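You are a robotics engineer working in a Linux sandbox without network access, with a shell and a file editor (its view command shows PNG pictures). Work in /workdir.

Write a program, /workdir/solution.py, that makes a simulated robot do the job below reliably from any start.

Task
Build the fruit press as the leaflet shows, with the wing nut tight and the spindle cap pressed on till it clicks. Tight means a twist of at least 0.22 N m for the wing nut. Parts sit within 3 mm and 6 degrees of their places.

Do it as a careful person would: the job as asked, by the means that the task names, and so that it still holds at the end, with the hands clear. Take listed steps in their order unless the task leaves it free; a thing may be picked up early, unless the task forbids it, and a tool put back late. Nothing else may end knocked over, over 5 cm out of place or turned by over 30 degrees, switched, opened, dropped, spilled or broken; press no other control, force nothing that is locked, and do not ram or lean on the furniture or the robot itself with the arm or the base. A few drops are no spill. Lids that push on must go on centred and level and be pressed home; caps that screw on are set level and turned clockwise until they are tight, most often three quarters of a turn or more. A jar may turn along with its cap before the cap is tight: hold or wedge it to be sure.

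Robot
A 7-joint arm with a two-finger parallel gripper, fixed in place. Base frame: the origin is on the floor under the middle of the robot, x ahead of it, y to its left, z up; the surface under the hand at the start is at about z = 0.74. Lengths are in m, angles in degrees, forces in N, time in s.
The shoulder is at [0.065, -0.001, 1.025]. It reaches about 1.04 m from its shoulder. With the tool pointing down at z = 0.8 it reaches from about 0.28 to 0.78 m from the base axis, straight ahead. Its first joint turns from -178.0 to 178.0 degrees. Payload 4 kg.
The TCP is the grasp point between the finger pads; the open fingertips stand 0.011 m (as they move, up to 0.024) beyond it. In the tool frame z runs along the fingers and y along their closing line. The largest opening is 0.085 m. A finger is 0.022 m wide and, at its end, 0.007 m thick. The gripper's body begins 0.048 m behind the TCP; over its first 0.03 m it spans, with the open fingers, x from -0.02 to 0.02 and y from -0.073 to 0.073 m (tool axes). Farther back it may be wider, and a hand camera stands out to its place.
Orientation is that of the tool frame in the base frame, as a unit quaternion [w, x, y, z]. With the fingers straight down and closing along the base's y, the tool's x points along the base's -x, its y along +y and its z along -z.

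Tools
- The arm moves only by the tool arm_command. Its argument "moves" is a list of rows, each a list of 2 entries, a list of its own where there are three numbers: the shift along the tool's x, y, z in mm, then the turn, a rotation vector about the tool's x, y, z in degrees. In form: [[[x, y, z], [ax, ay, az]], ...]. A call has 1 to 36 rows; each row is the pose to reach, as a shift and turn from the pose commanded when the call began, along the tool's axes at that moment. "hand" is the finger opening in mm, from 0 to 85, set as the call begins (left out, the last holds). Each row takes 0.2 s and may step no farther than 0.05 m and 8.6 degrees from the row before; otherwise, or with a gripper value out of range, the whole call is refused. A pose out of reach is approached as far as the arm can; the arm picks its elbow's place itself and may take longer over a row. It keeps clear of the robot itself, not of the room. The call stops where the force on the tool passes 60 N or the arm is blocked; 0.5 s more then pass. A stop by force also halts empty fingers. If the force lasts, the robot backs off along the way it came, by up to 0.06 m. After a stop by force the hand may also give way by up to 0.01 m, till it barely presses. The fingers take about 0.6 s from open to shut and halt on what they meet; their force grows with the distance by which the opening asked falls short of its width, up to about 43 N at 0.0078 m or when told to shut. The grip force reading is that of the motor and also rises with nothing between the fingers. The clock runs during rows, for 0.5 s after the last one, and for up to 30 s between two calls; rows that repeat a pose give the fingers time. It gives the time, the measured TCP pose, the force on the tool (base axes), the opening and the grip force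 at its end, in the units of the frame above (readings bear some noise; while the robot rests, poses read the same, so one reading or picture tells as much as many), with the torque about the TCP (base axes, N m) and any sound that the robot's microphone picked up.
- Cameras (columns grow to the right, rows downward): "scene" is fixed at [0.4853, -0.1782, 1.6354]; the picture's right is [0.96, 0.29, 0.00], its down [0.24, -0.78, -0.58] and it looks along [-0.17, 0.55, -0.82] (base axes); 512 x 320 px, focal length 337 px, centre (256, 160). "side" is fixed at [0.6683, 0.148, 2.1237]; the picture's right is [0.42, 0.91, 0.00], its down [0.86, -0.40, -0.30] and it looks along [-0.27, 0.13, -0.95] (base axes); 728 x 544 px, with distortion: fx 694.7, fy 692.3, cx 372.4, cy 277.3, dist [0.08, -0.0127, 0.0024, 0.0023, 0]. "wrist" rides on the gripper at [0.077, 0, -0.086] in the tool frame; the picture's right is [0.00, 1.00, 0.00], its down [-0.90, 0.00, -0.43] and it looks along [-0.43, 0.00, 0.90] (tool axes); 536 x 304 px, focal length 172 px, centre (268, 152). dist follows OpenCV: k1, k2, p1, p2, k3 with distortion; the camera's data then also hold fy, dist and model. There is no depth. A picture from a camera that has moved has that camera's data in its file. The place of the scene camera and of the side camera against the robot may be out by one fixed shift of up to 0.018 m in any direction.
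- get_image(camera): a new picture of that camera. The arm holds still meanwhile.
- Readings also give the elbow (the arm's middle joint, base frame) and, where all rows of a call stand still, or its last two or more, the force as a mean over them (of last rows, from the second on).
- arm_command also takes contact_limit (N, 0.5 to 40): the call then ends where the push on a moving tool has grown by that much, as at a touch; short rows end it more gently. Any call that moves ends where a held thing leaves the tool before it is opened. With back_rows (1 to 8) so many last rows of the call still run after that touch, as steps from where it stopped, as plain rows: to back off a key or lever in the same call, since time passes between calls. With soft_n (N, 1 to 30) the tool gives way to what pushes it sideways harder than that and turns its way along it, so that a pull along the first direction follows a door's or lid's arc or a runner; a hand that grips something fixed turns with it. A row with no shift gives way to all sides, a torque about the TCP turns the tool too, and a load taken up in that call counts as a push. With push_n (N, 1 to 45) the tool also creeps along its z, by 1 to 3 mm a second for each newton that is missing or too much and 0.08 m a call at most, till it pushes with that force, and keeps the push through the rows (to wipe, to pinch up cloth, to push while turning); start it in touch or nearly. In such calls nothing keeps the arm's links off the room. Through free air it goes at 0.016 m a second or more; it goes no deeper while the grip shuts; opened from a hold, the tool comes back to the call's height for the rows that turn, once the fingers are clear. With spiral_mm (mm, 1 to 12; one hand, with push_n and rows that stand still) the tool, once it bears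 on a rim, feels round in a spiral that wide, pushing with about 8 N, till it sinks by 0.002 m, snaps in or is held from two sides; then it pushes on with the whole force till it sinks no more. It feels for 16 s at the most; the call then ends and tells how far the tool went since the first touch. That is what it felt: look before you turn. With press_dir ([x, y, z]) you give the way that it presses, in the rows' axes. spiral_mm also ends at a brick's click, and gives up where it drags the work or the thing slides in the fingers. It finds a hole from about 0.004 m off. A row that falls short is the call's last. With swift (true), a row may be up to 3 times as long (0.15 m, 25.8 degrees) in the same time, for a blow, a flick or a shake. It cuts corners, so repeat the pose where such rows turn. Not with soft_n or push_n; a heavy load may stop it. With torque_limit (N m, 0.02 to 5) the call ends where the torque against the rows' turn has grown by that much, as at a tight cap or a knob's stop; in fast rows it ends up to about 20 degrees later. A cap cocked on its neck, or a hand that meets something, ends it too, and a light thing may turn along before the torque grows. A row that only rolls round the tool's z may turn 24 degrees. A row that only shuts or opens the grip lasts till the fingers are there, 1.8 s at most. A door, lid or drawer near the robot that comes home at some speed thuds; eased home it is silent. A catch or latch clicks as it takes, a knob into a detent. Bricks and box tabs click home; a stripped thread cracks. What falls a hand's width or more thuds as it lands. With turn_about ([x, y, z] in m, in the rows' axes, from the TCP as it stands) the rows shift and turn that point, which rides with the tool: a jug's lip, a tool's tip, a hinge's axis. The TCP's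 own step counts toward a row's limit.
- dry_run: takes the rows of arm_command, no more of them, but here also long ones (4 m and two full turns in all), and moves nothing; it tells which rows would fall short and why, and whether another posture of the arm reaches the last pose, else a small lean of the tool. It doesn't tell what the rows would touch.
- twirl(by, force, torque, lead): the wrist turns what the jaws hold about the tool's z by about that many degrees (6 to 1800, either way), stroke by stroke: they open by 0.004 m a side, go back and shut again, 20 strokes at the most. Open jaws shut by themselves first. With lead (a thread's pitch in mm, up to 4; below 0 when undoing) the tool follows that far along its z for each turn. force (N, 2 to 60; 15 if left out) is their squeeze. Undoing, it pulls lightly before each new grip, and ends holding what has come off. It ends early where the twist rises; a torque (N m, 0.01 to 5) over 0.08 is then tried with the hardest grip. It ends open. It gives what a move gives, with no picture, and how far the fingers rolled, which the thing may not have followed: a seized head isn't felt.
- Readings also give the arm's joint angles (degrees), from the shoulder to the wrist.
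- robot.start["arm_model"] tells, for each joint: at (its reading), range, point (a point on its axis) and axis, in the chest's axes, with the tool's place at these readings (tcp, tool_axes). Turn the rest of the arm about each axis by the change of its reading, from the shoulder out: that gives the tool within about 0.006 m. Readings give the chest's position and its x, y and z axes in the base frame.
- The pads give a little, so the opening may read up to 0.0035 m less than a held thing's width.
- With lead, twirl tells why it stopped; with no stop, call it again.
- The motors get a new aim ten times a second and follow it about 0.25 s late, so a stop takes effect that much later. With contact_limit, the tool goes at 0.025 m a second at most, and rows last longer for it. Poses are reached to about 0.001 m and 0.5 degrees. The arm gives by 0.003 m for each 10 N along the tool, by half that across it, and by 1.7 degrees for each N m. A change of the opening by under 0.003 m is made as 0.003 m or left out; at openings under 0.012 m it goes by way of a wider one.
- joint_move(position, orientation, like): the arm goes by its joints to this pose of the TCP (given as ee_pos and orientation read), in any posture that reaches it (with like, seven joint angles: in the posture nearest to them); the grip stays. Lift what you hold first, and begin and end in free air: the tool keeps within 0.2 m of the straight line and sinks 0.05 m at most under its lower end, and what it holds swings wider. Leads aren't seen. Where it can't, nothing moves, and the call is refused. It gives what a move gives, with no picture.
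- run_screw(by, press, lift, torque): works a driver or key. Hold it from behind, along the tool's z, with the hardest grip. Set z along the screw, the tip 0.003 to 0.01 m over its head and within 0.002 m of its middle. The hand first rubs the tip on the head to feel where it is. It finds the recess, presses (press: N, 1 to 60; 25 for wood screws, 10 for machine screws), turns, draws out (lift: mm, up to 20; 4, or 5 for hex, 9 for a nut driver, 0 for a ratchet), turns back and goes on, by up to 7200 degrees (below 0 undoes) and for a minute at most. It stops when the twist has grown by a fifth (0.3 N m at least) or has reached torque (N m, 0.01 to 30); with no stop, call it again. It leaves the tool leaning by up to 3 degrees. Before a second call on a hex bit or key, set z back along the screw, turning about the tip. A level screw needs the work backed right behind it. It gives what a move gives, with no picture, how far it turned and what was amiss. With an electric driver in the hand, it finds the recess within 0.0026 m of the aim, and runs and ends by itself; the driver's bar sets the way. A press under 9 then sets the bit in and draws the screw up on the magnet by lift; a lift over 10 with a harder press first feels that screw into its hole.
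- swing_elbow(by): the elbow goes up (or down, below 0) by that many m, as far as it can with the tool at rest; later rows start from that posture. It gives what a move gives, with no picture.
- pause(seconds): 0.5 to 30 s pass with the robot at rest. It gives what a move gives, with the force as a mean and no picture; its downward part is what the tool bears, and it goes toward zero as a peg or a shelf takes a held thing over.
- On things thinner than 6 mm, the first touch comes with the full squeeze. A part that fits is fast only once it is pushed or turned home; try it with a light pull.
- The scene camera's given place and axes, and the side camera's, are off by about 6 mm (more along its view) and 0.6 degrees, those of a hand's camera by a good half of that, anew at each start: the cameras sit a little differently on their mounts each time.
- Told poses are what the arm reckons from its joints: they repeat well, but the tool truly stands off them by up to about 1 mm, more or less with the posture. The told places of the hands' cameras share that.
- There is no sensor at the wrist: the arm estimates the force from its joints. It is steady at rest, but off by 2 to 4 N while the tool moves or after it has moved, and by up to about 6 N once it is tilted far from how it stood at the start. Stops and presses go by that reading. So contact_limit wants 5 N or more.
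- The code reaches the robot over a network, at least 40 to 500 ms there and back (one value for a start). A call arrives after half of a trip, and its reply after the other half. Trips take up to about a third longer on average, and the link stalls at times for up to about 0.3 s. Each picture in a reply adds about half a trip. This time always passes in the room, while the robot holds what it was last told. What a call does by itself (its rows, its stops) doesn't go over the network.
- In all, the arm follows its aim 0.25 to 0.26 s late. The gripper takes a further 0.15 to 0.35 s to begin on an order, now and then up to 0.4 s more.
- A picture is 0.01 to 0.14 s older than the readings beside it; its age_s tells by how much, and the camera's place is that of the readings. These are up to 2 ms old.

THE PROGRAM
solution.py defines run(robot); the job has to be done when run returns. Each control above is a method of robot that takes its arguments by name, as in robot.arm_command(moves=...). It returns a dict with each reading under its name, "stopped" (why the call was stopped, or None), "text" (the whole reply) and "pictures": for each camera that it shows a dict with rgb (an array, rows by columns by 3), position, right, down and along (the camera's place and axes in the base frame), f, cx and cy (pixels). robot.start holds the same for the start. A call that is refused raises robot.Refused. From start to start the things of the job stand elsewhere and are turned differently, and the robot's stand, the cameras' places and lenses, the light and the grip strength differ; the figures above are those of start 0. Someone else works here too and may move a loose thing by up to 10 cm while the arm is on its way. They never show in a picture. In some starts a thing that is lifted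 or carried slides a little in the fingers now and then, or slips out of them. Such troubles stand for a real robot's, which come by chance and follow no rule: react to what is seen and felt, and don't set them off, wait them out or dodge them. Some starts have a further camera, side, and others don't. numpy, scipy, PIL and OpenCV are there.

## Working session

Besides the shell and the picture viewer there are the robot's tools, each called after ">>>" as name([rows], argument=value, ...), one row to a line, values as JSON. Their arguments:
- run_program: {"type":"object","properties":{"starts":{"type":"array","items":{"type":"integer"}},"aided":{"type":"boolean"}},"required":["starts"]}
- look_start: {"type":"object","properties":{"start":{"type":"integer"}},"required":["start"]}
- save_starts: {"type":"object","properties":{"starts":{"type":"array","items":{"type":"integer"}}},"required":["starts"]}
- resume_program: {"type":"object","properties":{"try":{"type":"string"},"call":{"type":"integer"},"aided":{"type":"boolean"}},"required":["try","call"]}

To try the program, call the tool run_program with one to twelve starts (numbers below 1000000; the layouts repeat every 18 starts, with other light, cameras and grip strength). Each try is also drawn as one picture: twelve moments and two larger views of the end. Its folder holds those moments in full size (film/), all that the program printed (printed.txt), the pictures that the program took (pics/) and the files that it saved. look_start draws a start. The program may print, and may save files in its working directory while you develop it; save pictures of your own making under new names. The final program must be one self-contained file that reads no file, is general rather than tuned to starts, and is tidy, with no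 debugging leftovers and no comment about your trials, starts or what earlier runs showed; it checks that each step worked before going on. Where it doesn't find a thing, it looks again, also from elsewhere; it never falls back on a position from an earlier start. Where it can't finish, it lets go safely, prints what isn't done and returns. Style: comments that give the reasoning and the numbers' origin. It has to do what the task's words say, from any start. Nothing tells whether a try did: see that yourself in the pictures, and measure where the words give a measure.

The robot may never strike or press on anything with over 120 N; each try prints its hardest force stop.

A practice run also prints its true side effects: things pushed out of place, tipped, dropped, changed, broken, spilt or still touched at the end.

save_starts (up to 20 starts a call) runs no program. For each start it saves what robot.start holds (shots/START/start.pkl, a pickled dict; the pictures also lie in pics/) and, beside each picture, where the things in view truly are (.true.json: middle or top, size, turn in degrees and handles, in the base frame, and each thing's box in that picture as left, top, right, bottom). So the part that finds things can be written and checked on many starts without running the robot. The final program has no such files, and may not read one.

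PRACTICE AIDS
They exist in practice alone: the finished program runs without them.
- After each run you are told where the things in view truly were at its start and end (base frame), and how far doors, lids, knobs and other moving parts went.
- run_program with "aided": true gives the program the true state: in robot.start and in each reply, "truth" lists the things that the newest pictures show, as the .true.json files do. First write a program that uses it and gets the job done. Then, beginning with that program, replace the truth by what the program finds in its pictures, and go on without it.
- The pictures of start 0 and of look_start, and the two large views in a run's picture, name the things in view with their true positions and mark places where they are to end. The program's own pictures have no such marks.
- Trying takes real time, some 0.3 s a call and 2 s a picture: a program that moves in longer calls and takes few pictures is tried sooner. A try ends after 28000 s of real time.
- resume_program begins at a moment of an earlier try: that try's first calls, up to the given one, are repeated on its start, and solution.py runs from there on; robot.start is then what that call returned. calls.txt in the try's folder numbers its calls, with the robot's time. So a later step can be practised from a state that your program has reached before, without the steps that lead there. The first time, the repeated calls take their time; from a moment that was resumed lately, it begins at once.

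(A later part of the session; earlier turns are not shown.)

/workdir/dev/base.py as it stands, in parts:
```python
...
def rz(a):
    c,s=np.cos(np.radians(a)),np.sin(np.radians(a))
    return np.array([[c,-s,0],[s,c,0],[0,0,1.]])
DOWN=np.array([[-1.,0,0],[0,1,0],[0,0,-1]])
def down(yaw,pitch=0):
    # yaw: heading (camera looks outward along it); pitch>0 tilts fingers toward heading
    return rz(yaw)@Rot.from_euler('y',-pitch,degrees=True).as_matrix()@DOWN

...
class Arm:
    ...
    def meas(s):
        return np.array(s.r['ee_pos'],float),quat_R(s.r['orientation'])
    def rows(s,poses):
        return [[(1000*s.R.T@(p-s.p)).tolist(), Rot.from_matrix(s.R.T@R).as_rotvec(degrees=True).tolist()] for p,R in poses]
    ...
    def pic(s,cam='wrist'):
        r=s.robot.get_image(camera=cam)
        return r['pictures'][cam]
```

View /workdir/v/a.png

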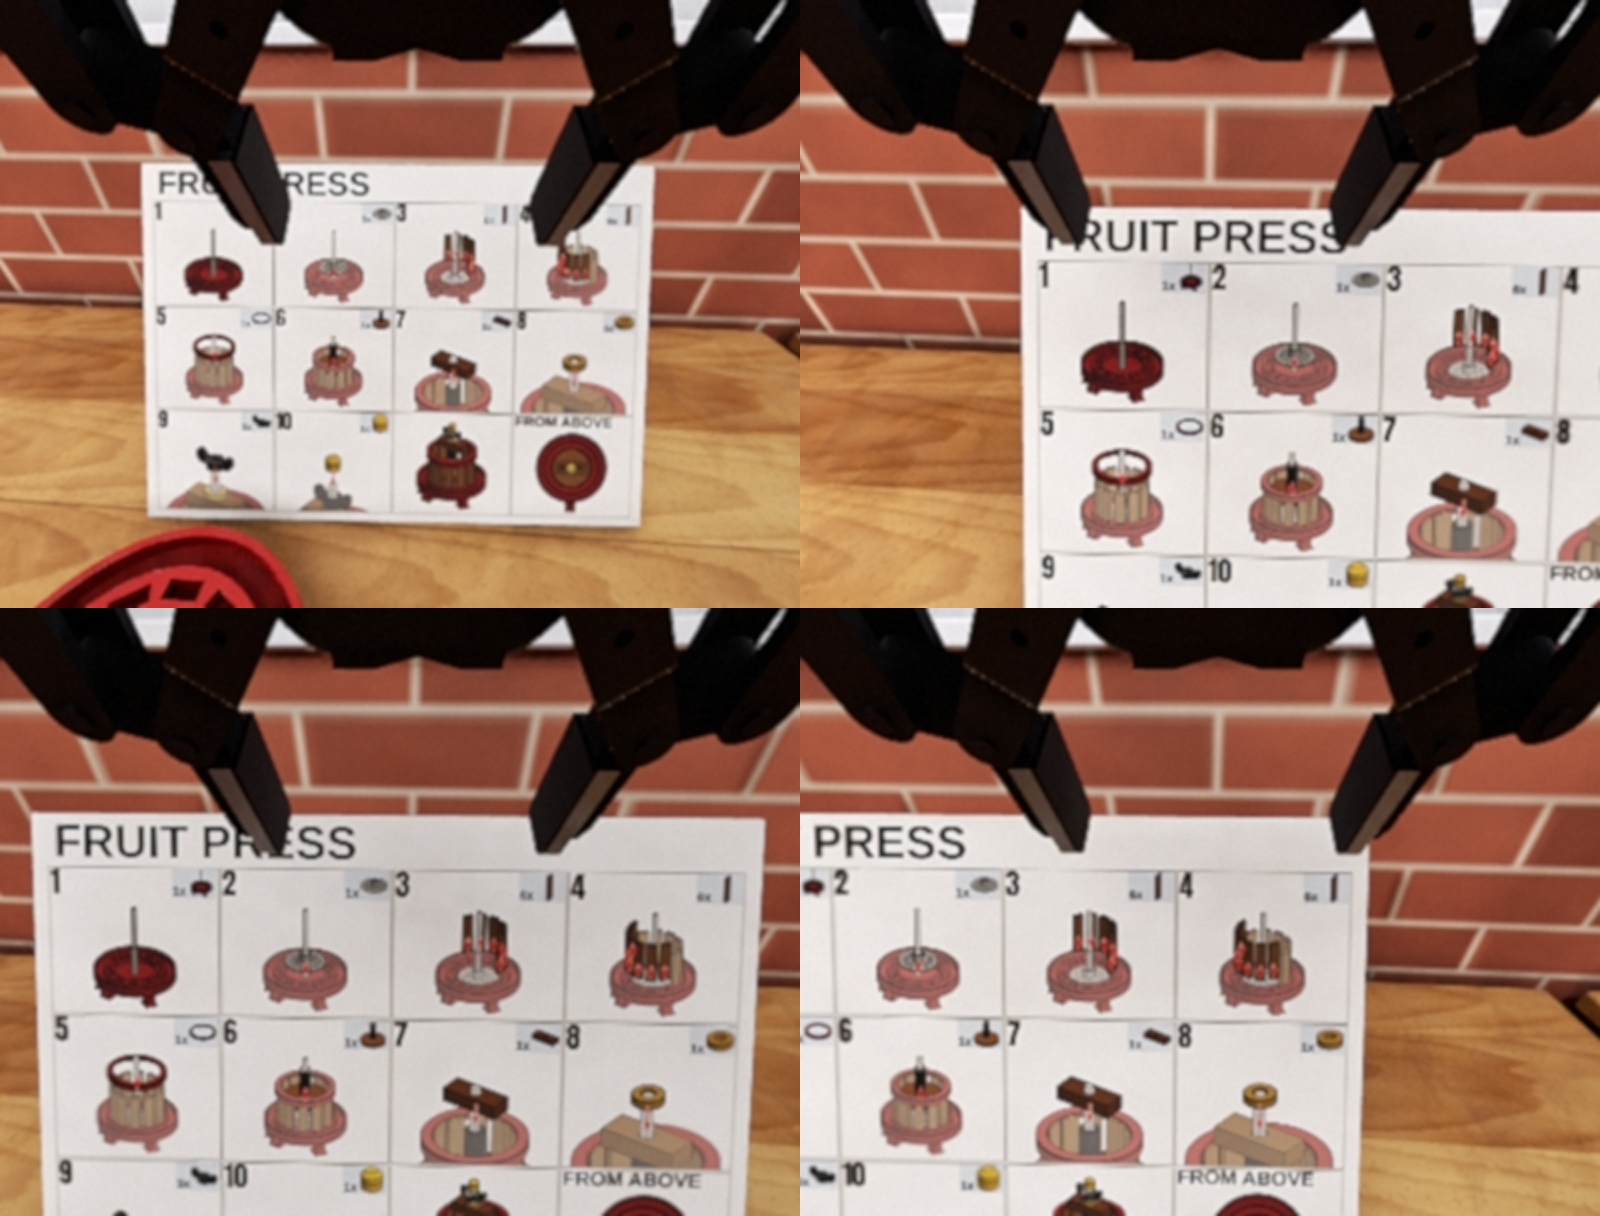

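View /workdir/v/b.png

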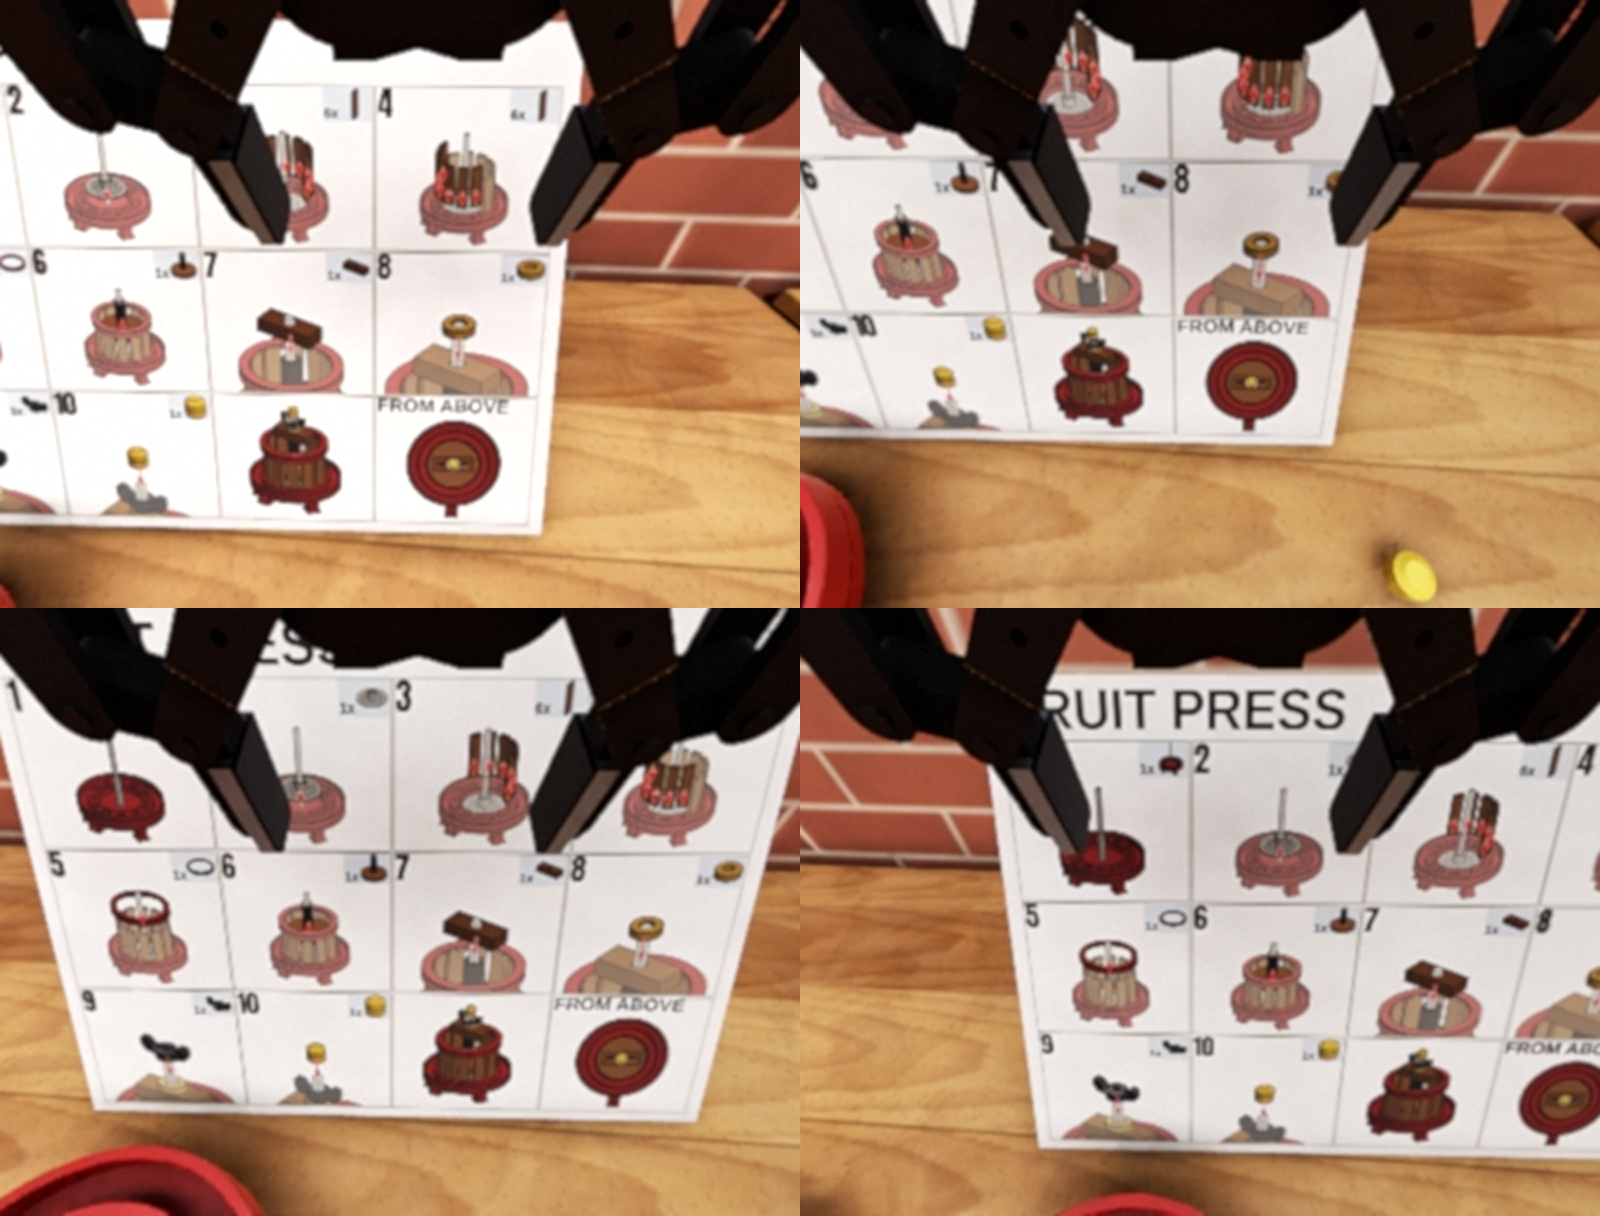

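```bash
cd /workdir; python3 -c "
import cv2, numpy as np
fs=['026','031','037','042','047','052','058','063']
ims=[cv2.resize(cv2.imread(f'runs/002_start0/pics/{f}_wrist.png')[::-1,::-1][:, 68:468],None,fx=2,fy=2,interpolation=cv2.INTER_CUBIC) for f in fs]
cv2.imwrite('v/a.png',np.vstack([np.hstack(ims[0:2]),np.hstack(ims[2:4])]))
cv2.imwrite('v/b.png',np.vstack([np.hstack(ims[4:6]),np.hstack(ims[6:8])]))
"
```

```text
(no output)
```

View /workdir/v/a.png

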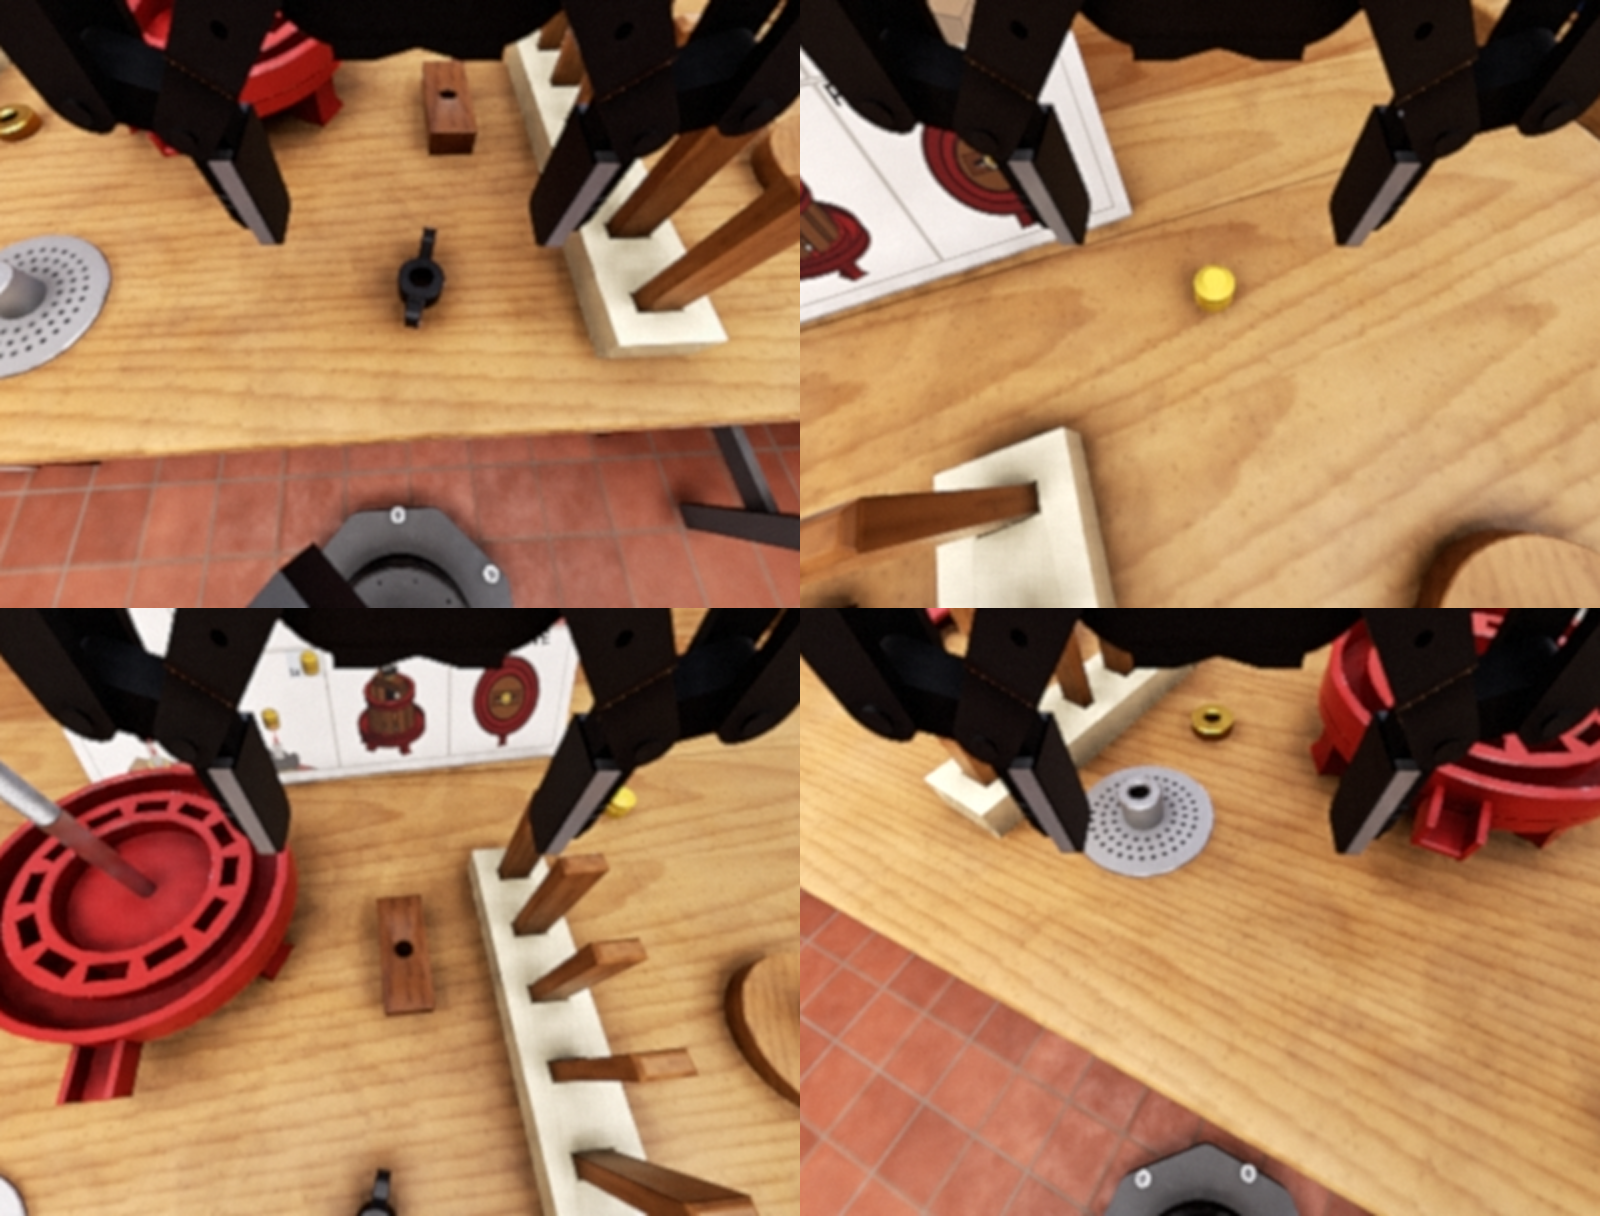

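View /workdir/v/b.png

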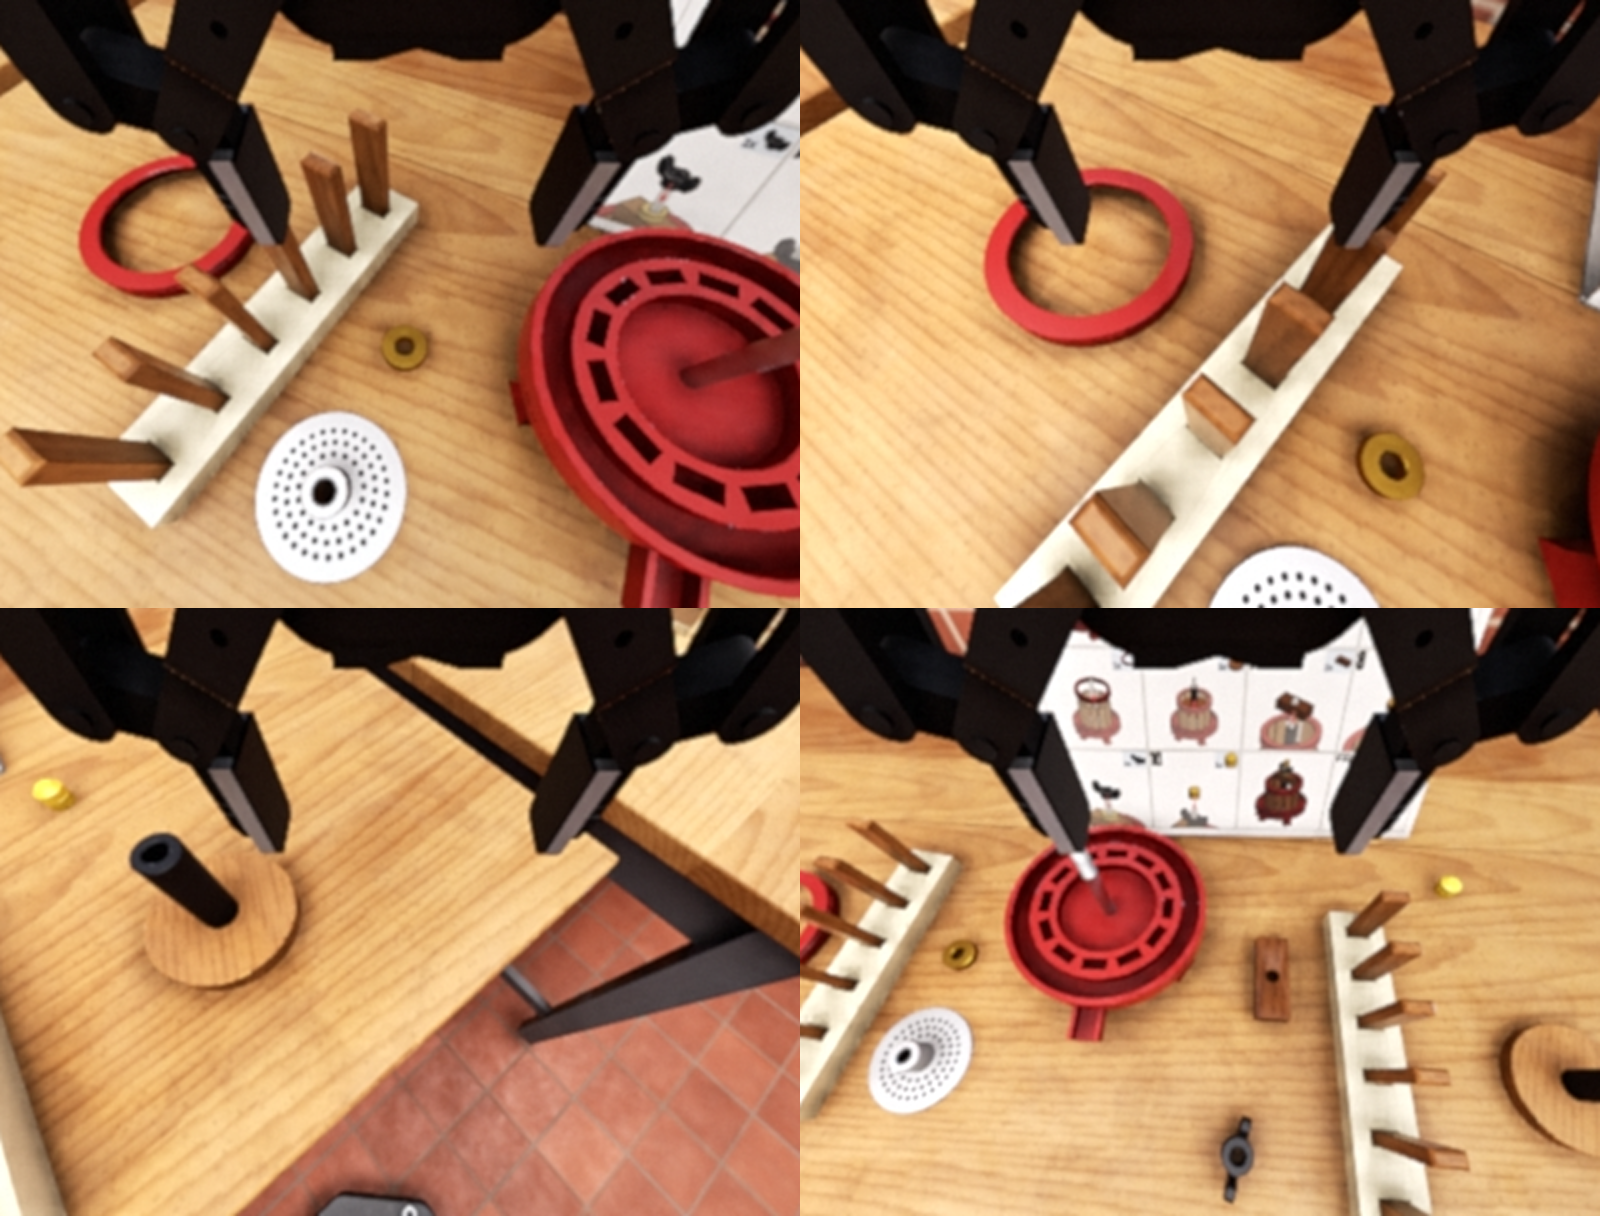

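View /workdir/runs/002_start0/film.png

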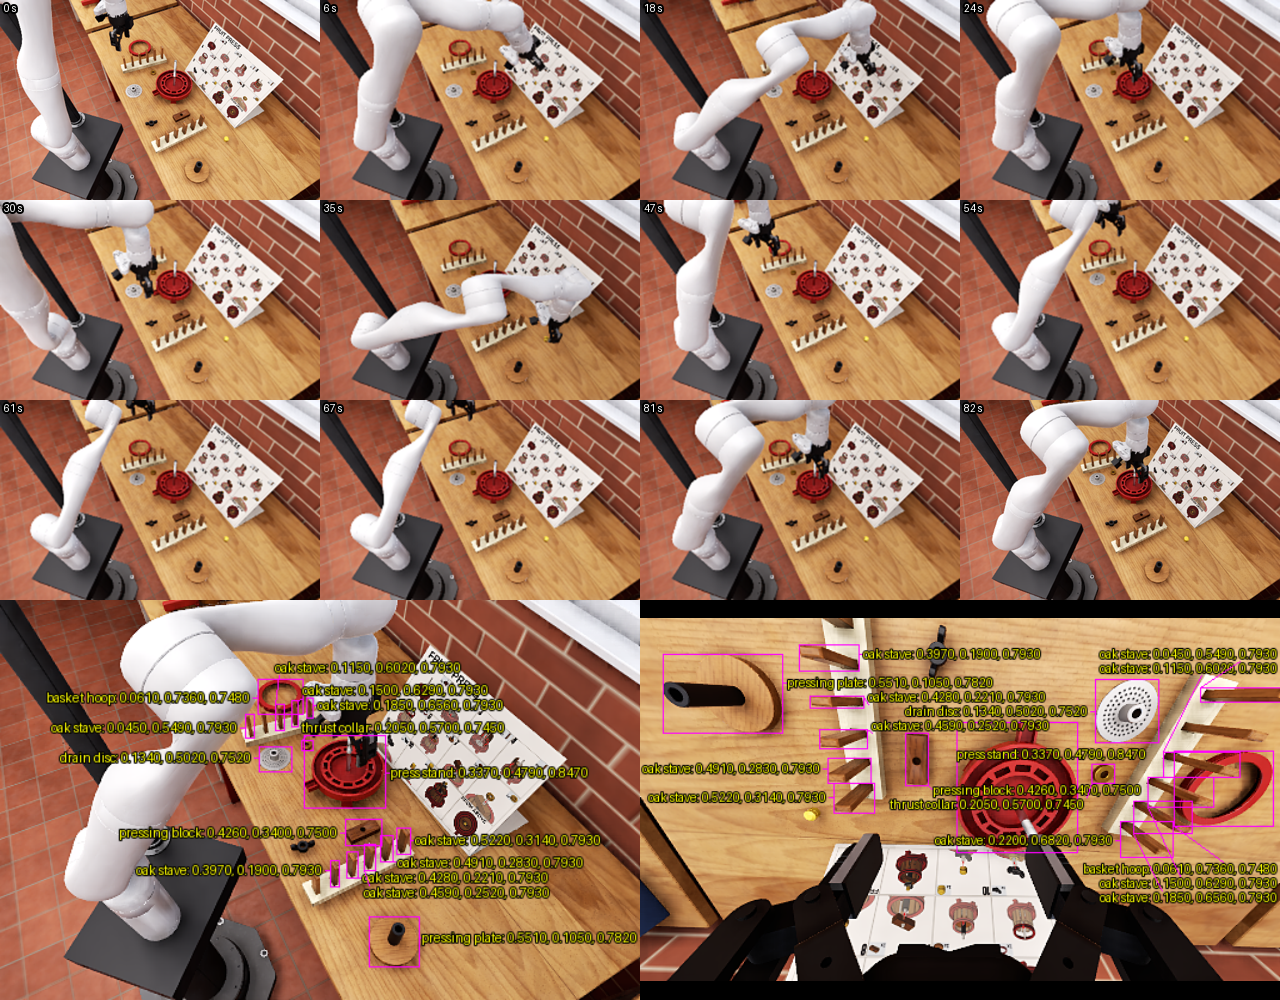

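```bash
cd /workdir; cat >> dev/base.py <<'EOF'

SH=np.array([0.06,0,1.025])
def lean_R(psi,lean=(0,0)):
    """heading psi, tool z tipped toward the horizontal vector lean (deg)"""
    return Rot.from_rotvec([lean[1],-lean[0],0],degrees=True).as_matrix()@rz(psi)@DOWN
def split_R(R):
    z=R[:,2]; h=np.hypot(z[0],z[1]); a=np.degrees(np.arctan2(h,-z[2]))
    lean=z[:2]/h*a if h>1e-9 else np.zeros(2)
    M=Rot.from_rotvec([lean[1],-lean[0],0],degrees=True).as_matrix().T@R@DOWN.T
    return np.degrees(np.arctan2(M[1,0],M[0,0])),lean
def posture(p,R):
    W=p-0.3095*R[:,2]; v=W-SH; d=np.linalg.norm(v); u=v/d
    dd=min(d,0.7349); a,b=0.4208,0.3143
    x=(a*a-b*b+dd*dd)/(2*dd); n=np.array([0,0,1.])-u[2]*u; n/=np.linalg.norm(n)
    E=SH+u*x+n*np.sqrt(max(a*a-x*x,0)); f=W-E; f/=np.linalg.norm(f)
    return d,np.degrees(np.arccos(f@R[:,2])),np.degrees(np.arctan2(f@R[:,1],f@R[:,0]))
def wrap(a): return (a+180)%360-180
def travel(a,p,R,hold=0,step=0.04,**kw):
    p=np.array(p,float)
    s0,l0=split_R(a.R); s1,l1=split_R(R)
    j0=a.r['joint angles'][6]; j1=posture(p,R)[2]
    az=lambda q:np.degrees(np.arctan2(q[1],q[0]-0.06))
    want=(j1-j0)+az(p)-az(a.p)
    ds=want+wrap(s1-s0-want)
    n=max(1,int(np.ceil(max(np.linalg.norm(p-a.p)/step,(abs(ds)+np.linalg.norm(l1-l0))/8))))
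    poses=[(a.p+(p-a.p)*k/n,lean_R(s0+ds*k/n,l0+(l1-l0)*k/n)) for k in range(1,n+1)]
    r=a.run(poses+[(p,R)]*hold,**kw)
    pm,Rm=a.meas()
    if np.linalg.norm(pm-a.p)>0.004: print('short',pm-a.p,r['text']); a.p,a.R=pm,Rm
    return r
def err(a):
    pm,Rm=a.meas()
    return np.round(1000*(pm-a.p),1),np.round(Rot.from_matrix(Rm@a.R.T).as_rotvec(degrees=True),2)
EOF
cat > dev/e2.py <<'EOF'
def run(robot):
    a=Arm(robot)
    camoff=np.array([0.077,0,-0.086]); al=np.array([-0.43,0,0.9])
    def view(p,R,name):
        r=travel(a,p,R,hold=1); print(name,np.round(p,3),*err(a),r['joint angles'],np.round(posture(np.array(p),R),2),r['ft_force'],r['stopped'])
        a.pic()
    S=np.array([0.337,0.479,0.])
    for psi in [20,-40,-100,-160,-220,-280]:
        R=down(psi); c=S+[0,0,1.08]-0.05*rz(psi)[:,0]
        view(c-R@camoff,R,'high')
    for psi in [-280,-220,-160,-100,-40,20]:
        R=down(psi,-25); c=S+[0,0,1.09]-0.02*rz(psi)[:,0]
        view(c-R@camoff,R,'tilt')
    # low views beside the spindle
    R=down(30,0); travel(a,S+[0,0,1.0]-0.075*rz(30)[:,0],R)
    view(S+[0,0,0.86]-0.075*rz(30)[:,0],R,'low')
    travel(a,S+[0,0,1.0]-0.075*rz(30)[:,0],R)
    R=down(30,40); view(S+[0,0,0.97]-0.02*rz(30)[:,0],R,'top of spindle')
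    view(S+[0,0,0.95]-0.04*rz(30)[:,0],down(30,60),'top of spindle')
    view(S+[0,0,0.87]-0.08*rz(30)[:,0],down(30,40),'side')
    travel(a,S+[0,0,1.0]-0.075*rz(30)[:,0],down(30))
    R=down(-145);
    view(S+[0,0,1.0]-0.1*rz(35)[:,0],R,'flip')
    view(S+[0,0,0.87]-0.11*rz(35)[:,0],R,'flip low')
    a.pic('scene'); a.pic('side')
    travel(a,S+[0,0,1.0]-0.11*rz(35)[:,0],R)
    for z in [0.8,0.9,0.98]:
      for d in [0.66,0.68,0.69,0.70,0.71,0.72,0.73]:
        p=np.array([0.06+d*np.cos(0.9),d*np.sin(0.9),z])
        if 0.715<posture(p,R)[0]<0.745:
            r=robot.dry_run(moves=a.rows([(p,R)])); print(z,d,round(posture(p,R)[0],4),r['text'][:400])
EOF
cat dev/base.py dev/e2.py > solution.py
```

```text
(no output)
```

>>> run_program(starts=[0])

```text
start 0: the program ran to its end; ended at 67 s after 52 calls; force stops 0; side effects: none; picture: runs/003_start0/film.png
truly, at the start (base frame, m): press stand middle [0.337, 0.479, 0.847], turned -45.0 degrees; drain disc middle [0.146, 0.418, 0.752], turned -35.0 degrees; pressing plate middle [0.551, 0.105, 0.782], turned -156.0 degrees; basket hoop middle [0.061, 0.736, 0.748], turned -133.0 degrees; pressing block middle [0.426, 0.34, 0.75], turned -136.0 degrees; thrust collar middle [0.205, 0.57, 0.745], turned -10.0 degrees; oak stave middle [0.22, 0.682, 0.793], turned -53.0 degrees; oak stave middle [0.491, 0.283, 0.793], turned -45.0 degrees; oak stave middle [0.115, 0.602, 0.793], turned -53.0 degrees; oak stave middle [0.397, 0.19, 0.793], turned -45.0 degrees; oak stave middle [0.522, 0.314, 0.793], turned -45.0 degrees; oak stave middle [0.15, 0.629, 0.793], turned -53.0 degrees; oak stave middle [0.428, 0.221, 0.793], turned -45.0 degrees; oak stave middle [0.045, 0.549, 0.793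], turned -53.0 degrees; oak stave middle [0.185, 0.656, 0.793], turned -53.0 degrees; oak stave middle [0.459, 0.252, 0.793], turned -45.0 degrees
truly, at the end (base frame, m): press stand middle [0.337, 0.479, 0.847], turned -45.0 degrees; drain disc middle [0.146, 0.418, 0.752], turned -35.0 degrees; pressing plate middle [0.551, 0.105, 0.782], turned -156.0 degrees; basket hoop middle [0.061, 0.736, 0.748], turned -133.0 degrees; pressing block middle [0.426, 0.34, 0.75], turned -136.0 degrees; thrust collar middle [0.205, 0.57, 0.745], turned -10.0 degrees; oak stave middle [0.22, 0.682, 0.793], turned -53.0 degrees; oak stave middle [0.491, 0.283, 0.793], turned -45.0 degrees; oak stave middle [0.115, 0.602, 0.793], turned -53.0 degrees; oak stave middle [0.397, 0.19, 0.793], turned -45.0 degrees; oak stave middle [0.522, 0.314, 0.793], turned -45.0 degrees; oak stave middle [0.15, 0.629, 0.793], turned -53.0 degrees; oak stave middle [0.428, 0.221, 0.793], turned -45.0 degrees; oak stave middle [0.045, 0.549, 0.793], turned -53.0 degrees; oak stave middle [0.185, 0.656, 0.793], turned -53.0 degrees; oak stave middle [0.459, 0.252, 0.793], turned -45.0 degrees
 0.321, 1.234]
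out of reach, approached as far as the arm can: row 1 (row 1: joint 6 at its end (1 is at the shoulder); short by 0.002 m and 5.0 degrees)
joints allow a turn about the tool's z of: [10.0, -340.0]
chest position: [0.0001, -0.0, 1.0249]
chest axes: [[1.0, 0.0, 0.0], [0.0, 1.0, 0.0], [0.0, 0.0, 1.0]]
tilt [0.327 0.488 0.98 ] [0. 0. 0.] [0. 0. 0.] [62.6, 60.3, -7.4, 24.1, 13.5, 117.6, -163.3] [   0.64   87.84 -116.82] [0.1, 0.5, 0.2] None
tilt [0.324 0.474 0.98 ] [-0.1 -0.2  0.3] [ 0.11  0.16 -0.38] [51.0, 28.0, -30.7, 92.5, 43.0, 56.2, -80.1] [  0.51  48.95 -66.86] [0.1, -0.3, 0.0] None
tilt [0.335 0.466 0.98 ] [-0.1 -0.4 -0.5] [ 0.18 -0.14 -0.34] [13.5, 34.0, -61.6, 98.4, 35.1, 42.3, -6.1] [ 0.48 38.5  38.71] [0.9, -1.0, 0.2] None
tilt [0.347 0.47  0.98 ] [ 0.3 -0.3 -0.1] [-0.04  0.22  0.01] [13.7, 59.0, -79.6, 70.9, 35.8, 78.3, 59.9] [  0.6   74.79 102.86] [-0.3, -1.6, 0.3] None
tilt [0.35  0.484 0.98 ] [ 0.6 -0.1  0.3] [ 0.1   0.1  -0.33] [40.0, 68.0, -74.6, 28.7, 45.0, 117.6, 124.0] [  0.71 112.94 144.88] [0.6, -0.8, 1.1] None
low [0.272 0.442 0.86 ] [-0.7  0.5 -0.2] [ 0.11  0.03 -0.45] [27.6, 59.4, -73.7, 91.7, 58.7, 75.1, 99.0] [  0.51  51.08 145.65] [0.9, -0.9, -0.3] None
top of spindle [0.32  0.469 0.97 ] [ 0.4 -0.3  0.1] [ 0.19  0.1  -0.08] [31.9, 38.7, -68.4, 110.4, 86.0, 67.2, 71.0] [ 0.42 32.63 85.16] [-0.4, -0.5, -0.4] None
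top of spindle [0.302 0.459 0.95 ] [0.  0.  0.1] [0.09 0.31 0.07] [48.6, 43.8, -57.3, 126.9, 109.4, 84.3, 37.2] [ 0.33 50.31 25.59] [2.3, -0.7, 0.0] None
side [0.268 0.439 0.87 ] [-0.5  1.  -0.2] [ 0.28 -0.21 -0.46] [43.1, 48.3, -62.3, 123.7, 99.1, 72.9, 45.2] [ 0.35 31.37 41.62] [1.0, 0.8, 0.6] None
flip [0.255 0.422 1.   ] [-0.4  0.7  0.3] [ 0.04  0.25 -0.2 ] [38.7, 29.3, -42.0, 84.2, 19.6, 74.1, -47.5] [  0.54  71.13 -30.17] [1.0, 0.2, 0.3] None
flip low [0.247 0.416 0.87 ] [-0.7  0.4 -0.2] [-0.07  0.22 -0.09] [41.4, 37.1, -37.5, 98.5, 26.7, 53.8, -54.6] [  0.48  49.2  -30.8 ] [0.3, -0.5, 0.2] None
0.8 0.71 0.715 every row is in reach
0.8 0.72 0.7249 every row is in reach
0.8 0.73 0.7349 every row is in reach
0.9 0.7 0.7239 every row is in reach
0.9 0.71 0.7336 every row is in reach
0.9 0.72 0.7433 would fall short: row 1 (row 1: joint 4 at its end (1 is at the shoulder); short by 0.008 m and 0.0 degrees; no clear posture reaches the last pose from here; it does with the tool turned by [15.0, -3.0, 0.0] degrees about the base axes)
0.98 0.68 0.7296 every row is in reach
0.98 0.69 0.739 every row is in reach
```

>>> save_starts(starts=[18,23,41,1013])

```text
shots/18: start.pkl, pics/000_scene.true.json, pics/000_wrist.true.json, pics/000_side.true.json
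shots/23: start.pkl, pics/000_scene.true.json, pics/000_wrist.true.json, pics/000_side.true.json
shots/41: start.pkl, pics/000_scene.true.json, pics/000_wrist.true.json, pics/000_side.true.json
shots/1013: start.pkl, pics/000_scene.true.json, pics/000_wrist.true.json, pics/000_side.true.json
```

```bash
cd /workdir; grep -E "^(high|tilt)" runs/003_start0/printed.txt | head -8; python3 -c "
import json,pickle,numpy as np
for i in [0,18,5,23,41,1013]:
    s=pickle.load(open(f'shots/{i}/start.pkl','rb'))
    print(i,s['ee_pos'],list(s['pictures']),s['pictures']['wrist']['f'],s['pictures']['scene']['position'],s['arm_model']['point'][0],[(t['centre'],t['yaw']) for t in json.load(open(f'shots/{i}/pics/000_scene.true.json'))['things'][:3]])
"; python3 -c "
import cv2, numpy as np,glob
fs=sorted(glob.glob('runs/003_start0/pics/*_wrist.png'))[1:]
print([f[-13:-10] for f in fs])
ims=[cv2.imread(f)[::-1,::-1] for f in fs]
cv2.imwrite('v/a.png',np.vstack([np.hstack(ims[i:i+3]) for i in range(0,12,3)]))
ims=[cv2.resize(i[:,68:468],None,fx=2,fy=2,interpolation=cv2.INTER_CUBIC) for i in ims[12:]]
cv2.imwrite('v/b.png',np.vstack([np.hstack(ims[i:i+2]) for i in range(0,6,2)]))
"
```

```text
high [0.362 0.488 0.994] [ 0.2 -0.4 -0. ] [-0.27  0.19 -0.3 ] [57.2, 39.1, -2.0, 59.8, 1.3, 81.4, 140.9] [  0.64  80.98 141.77] [-0.9, 0.1, -0.5] None
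high [0.358 0.462 0.994] [-0.2 -0.4  0.4] [-0.03  0.25 -0.13] [64.0, 35.2, 13.3, 67.2, -7.9, 78.6, 88.5] [ 0.62 77.92 82.82] [-0.3, 1.0, 0.1] None
high [0.332 0.452 0.994] [-0.2 -0.2 -0.2] [0.25 0.06 0.18] [73.7, 33.1, 26.7, 73.2, -14.7, 76.9, 32.6] [ 0.6  75.63 21.04] [1.8, 1.2, 0.4] None
high [0.312 0.47  0.994] [ 0.1 -0.1 -0.2] [ 0.25 -0.07  0.04] [83.3, 35.9, 40.1, 72.4, -22.7, 79.3, -24.6] [  0.6   76.13 -41.82] [1.2, -2.2, 1.3] None
high [0.316 0.496 0.994] [-0.  -0.1 -0. ] [-0.08 -0.22  0.12] [87.8, 43.2, 54.2, 65.8, -33.6, 86.2, -79.9] [   0.62   79.01 -102.69] [0.4, -1.1, -0.8] None
high [0.342 0.506 0.994] [-0.2 -0.2  0.2] [-0.09 -0.07 -0.14] [87.1, 49.4, 65.4, 60.6, -43.6, 92.4, -134.7] [   0.64   81.58 -160.88] [-1.0, -0.7, 0.5] None
tilt [0.339 0.492 0.98 ] [-0.  -2.   1.7] [ 2.08 -1.07  0.39] [62.5, 60.3, -7.4, 24.1, 13.5, 117.6, -163.3] [   0.73  124.48 -160.89] [0.2, 0.5, 0.1] None
tilt [0.327 0.488 0.98 ] [0. 0. 0.] [0. 0. 0.] [62.6, 60.3, -7.4, 24.1, 13.5, 117.6, -163.3] [   0.64   87.84 -116.82] [0.1, 0.5, 0.2] None
0 [0.1236, 0.4433, 1.0448] ['scene', 'wrist', 'side'] 172.4 [ 0.4853 -0.1782  1.6354] [0.06, 0.0, -0.1284] [([0.337, 0.479, 0.847], -45.0), ([0.146, 0.418, 0.752], -35.0), ([0.551, 0.105, 0.782], -156.0)]
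18 [0.2427, 0.3667, 1.0813] ['scene', 'wrist', 'side'] 172.4 [-0.6073  0.6607  1.8209] [0.06, 0.0, -0.1284] [([0.337, 0.479, 0.847], -45.0), ([0.146, 0.418, 0.752], -36.0), ([0.551, 0.104, 0.782], -156.0)]
5 [0.2629, 0.4203, 1.0349] ['scene', 'wrist', 'side'] 172.4 [ 0.6136 -0.1169  1.7048] [0.06, 0.0, -0.1284] [([0.488, 0.532, 0.847], -129.0), ([0.343, 0.409, 0.752], -19.0), ([0.807, 0.279, 0.782], -156.0)]
23 [0.4267, 0.1213, 1.0191] ['scene', 'wrist', 'side'] 172.4 [-0.2154  0.5955  1.6826] [0.06, 0.0, -0.1284] [([0.487, 0.532, 0.847], -129.0), ([0.342, 0.409, 0.752], -19.0), ([0.807, 0.279, 0.782], -156.0)]
41 [0.38, 0.2585, 1.1194] ['scene', 'wrist', 'side'] 172.4 [ 0.8274 -0.4707  1.7936] [0.06, 0.0, -0.1284] [([0.488, 0.532, 0.847], -129.0), ([0.343, 0.409, 0.752], -19.0), ([0.807, 0.279, 0.782], -156.0)]
1013 [0.3791, 0.3184, 1.0343] ['scene', 'wrist', 'side'] 172.4 [-0.2728  0.6849  1.6056] [0.06, 0.0, -0.1284] [([0.487, 0.532, 0.847], -129.0), ([0.342, 0.409, 0.752], -19.0), ([0.807, 0.279, 0.782], -156.0)]
['002', '005', '007', '010', '012', '015', '017', '020', '024', '026', '029', '031', '035', '039', '041', '043', '049', '051']
```

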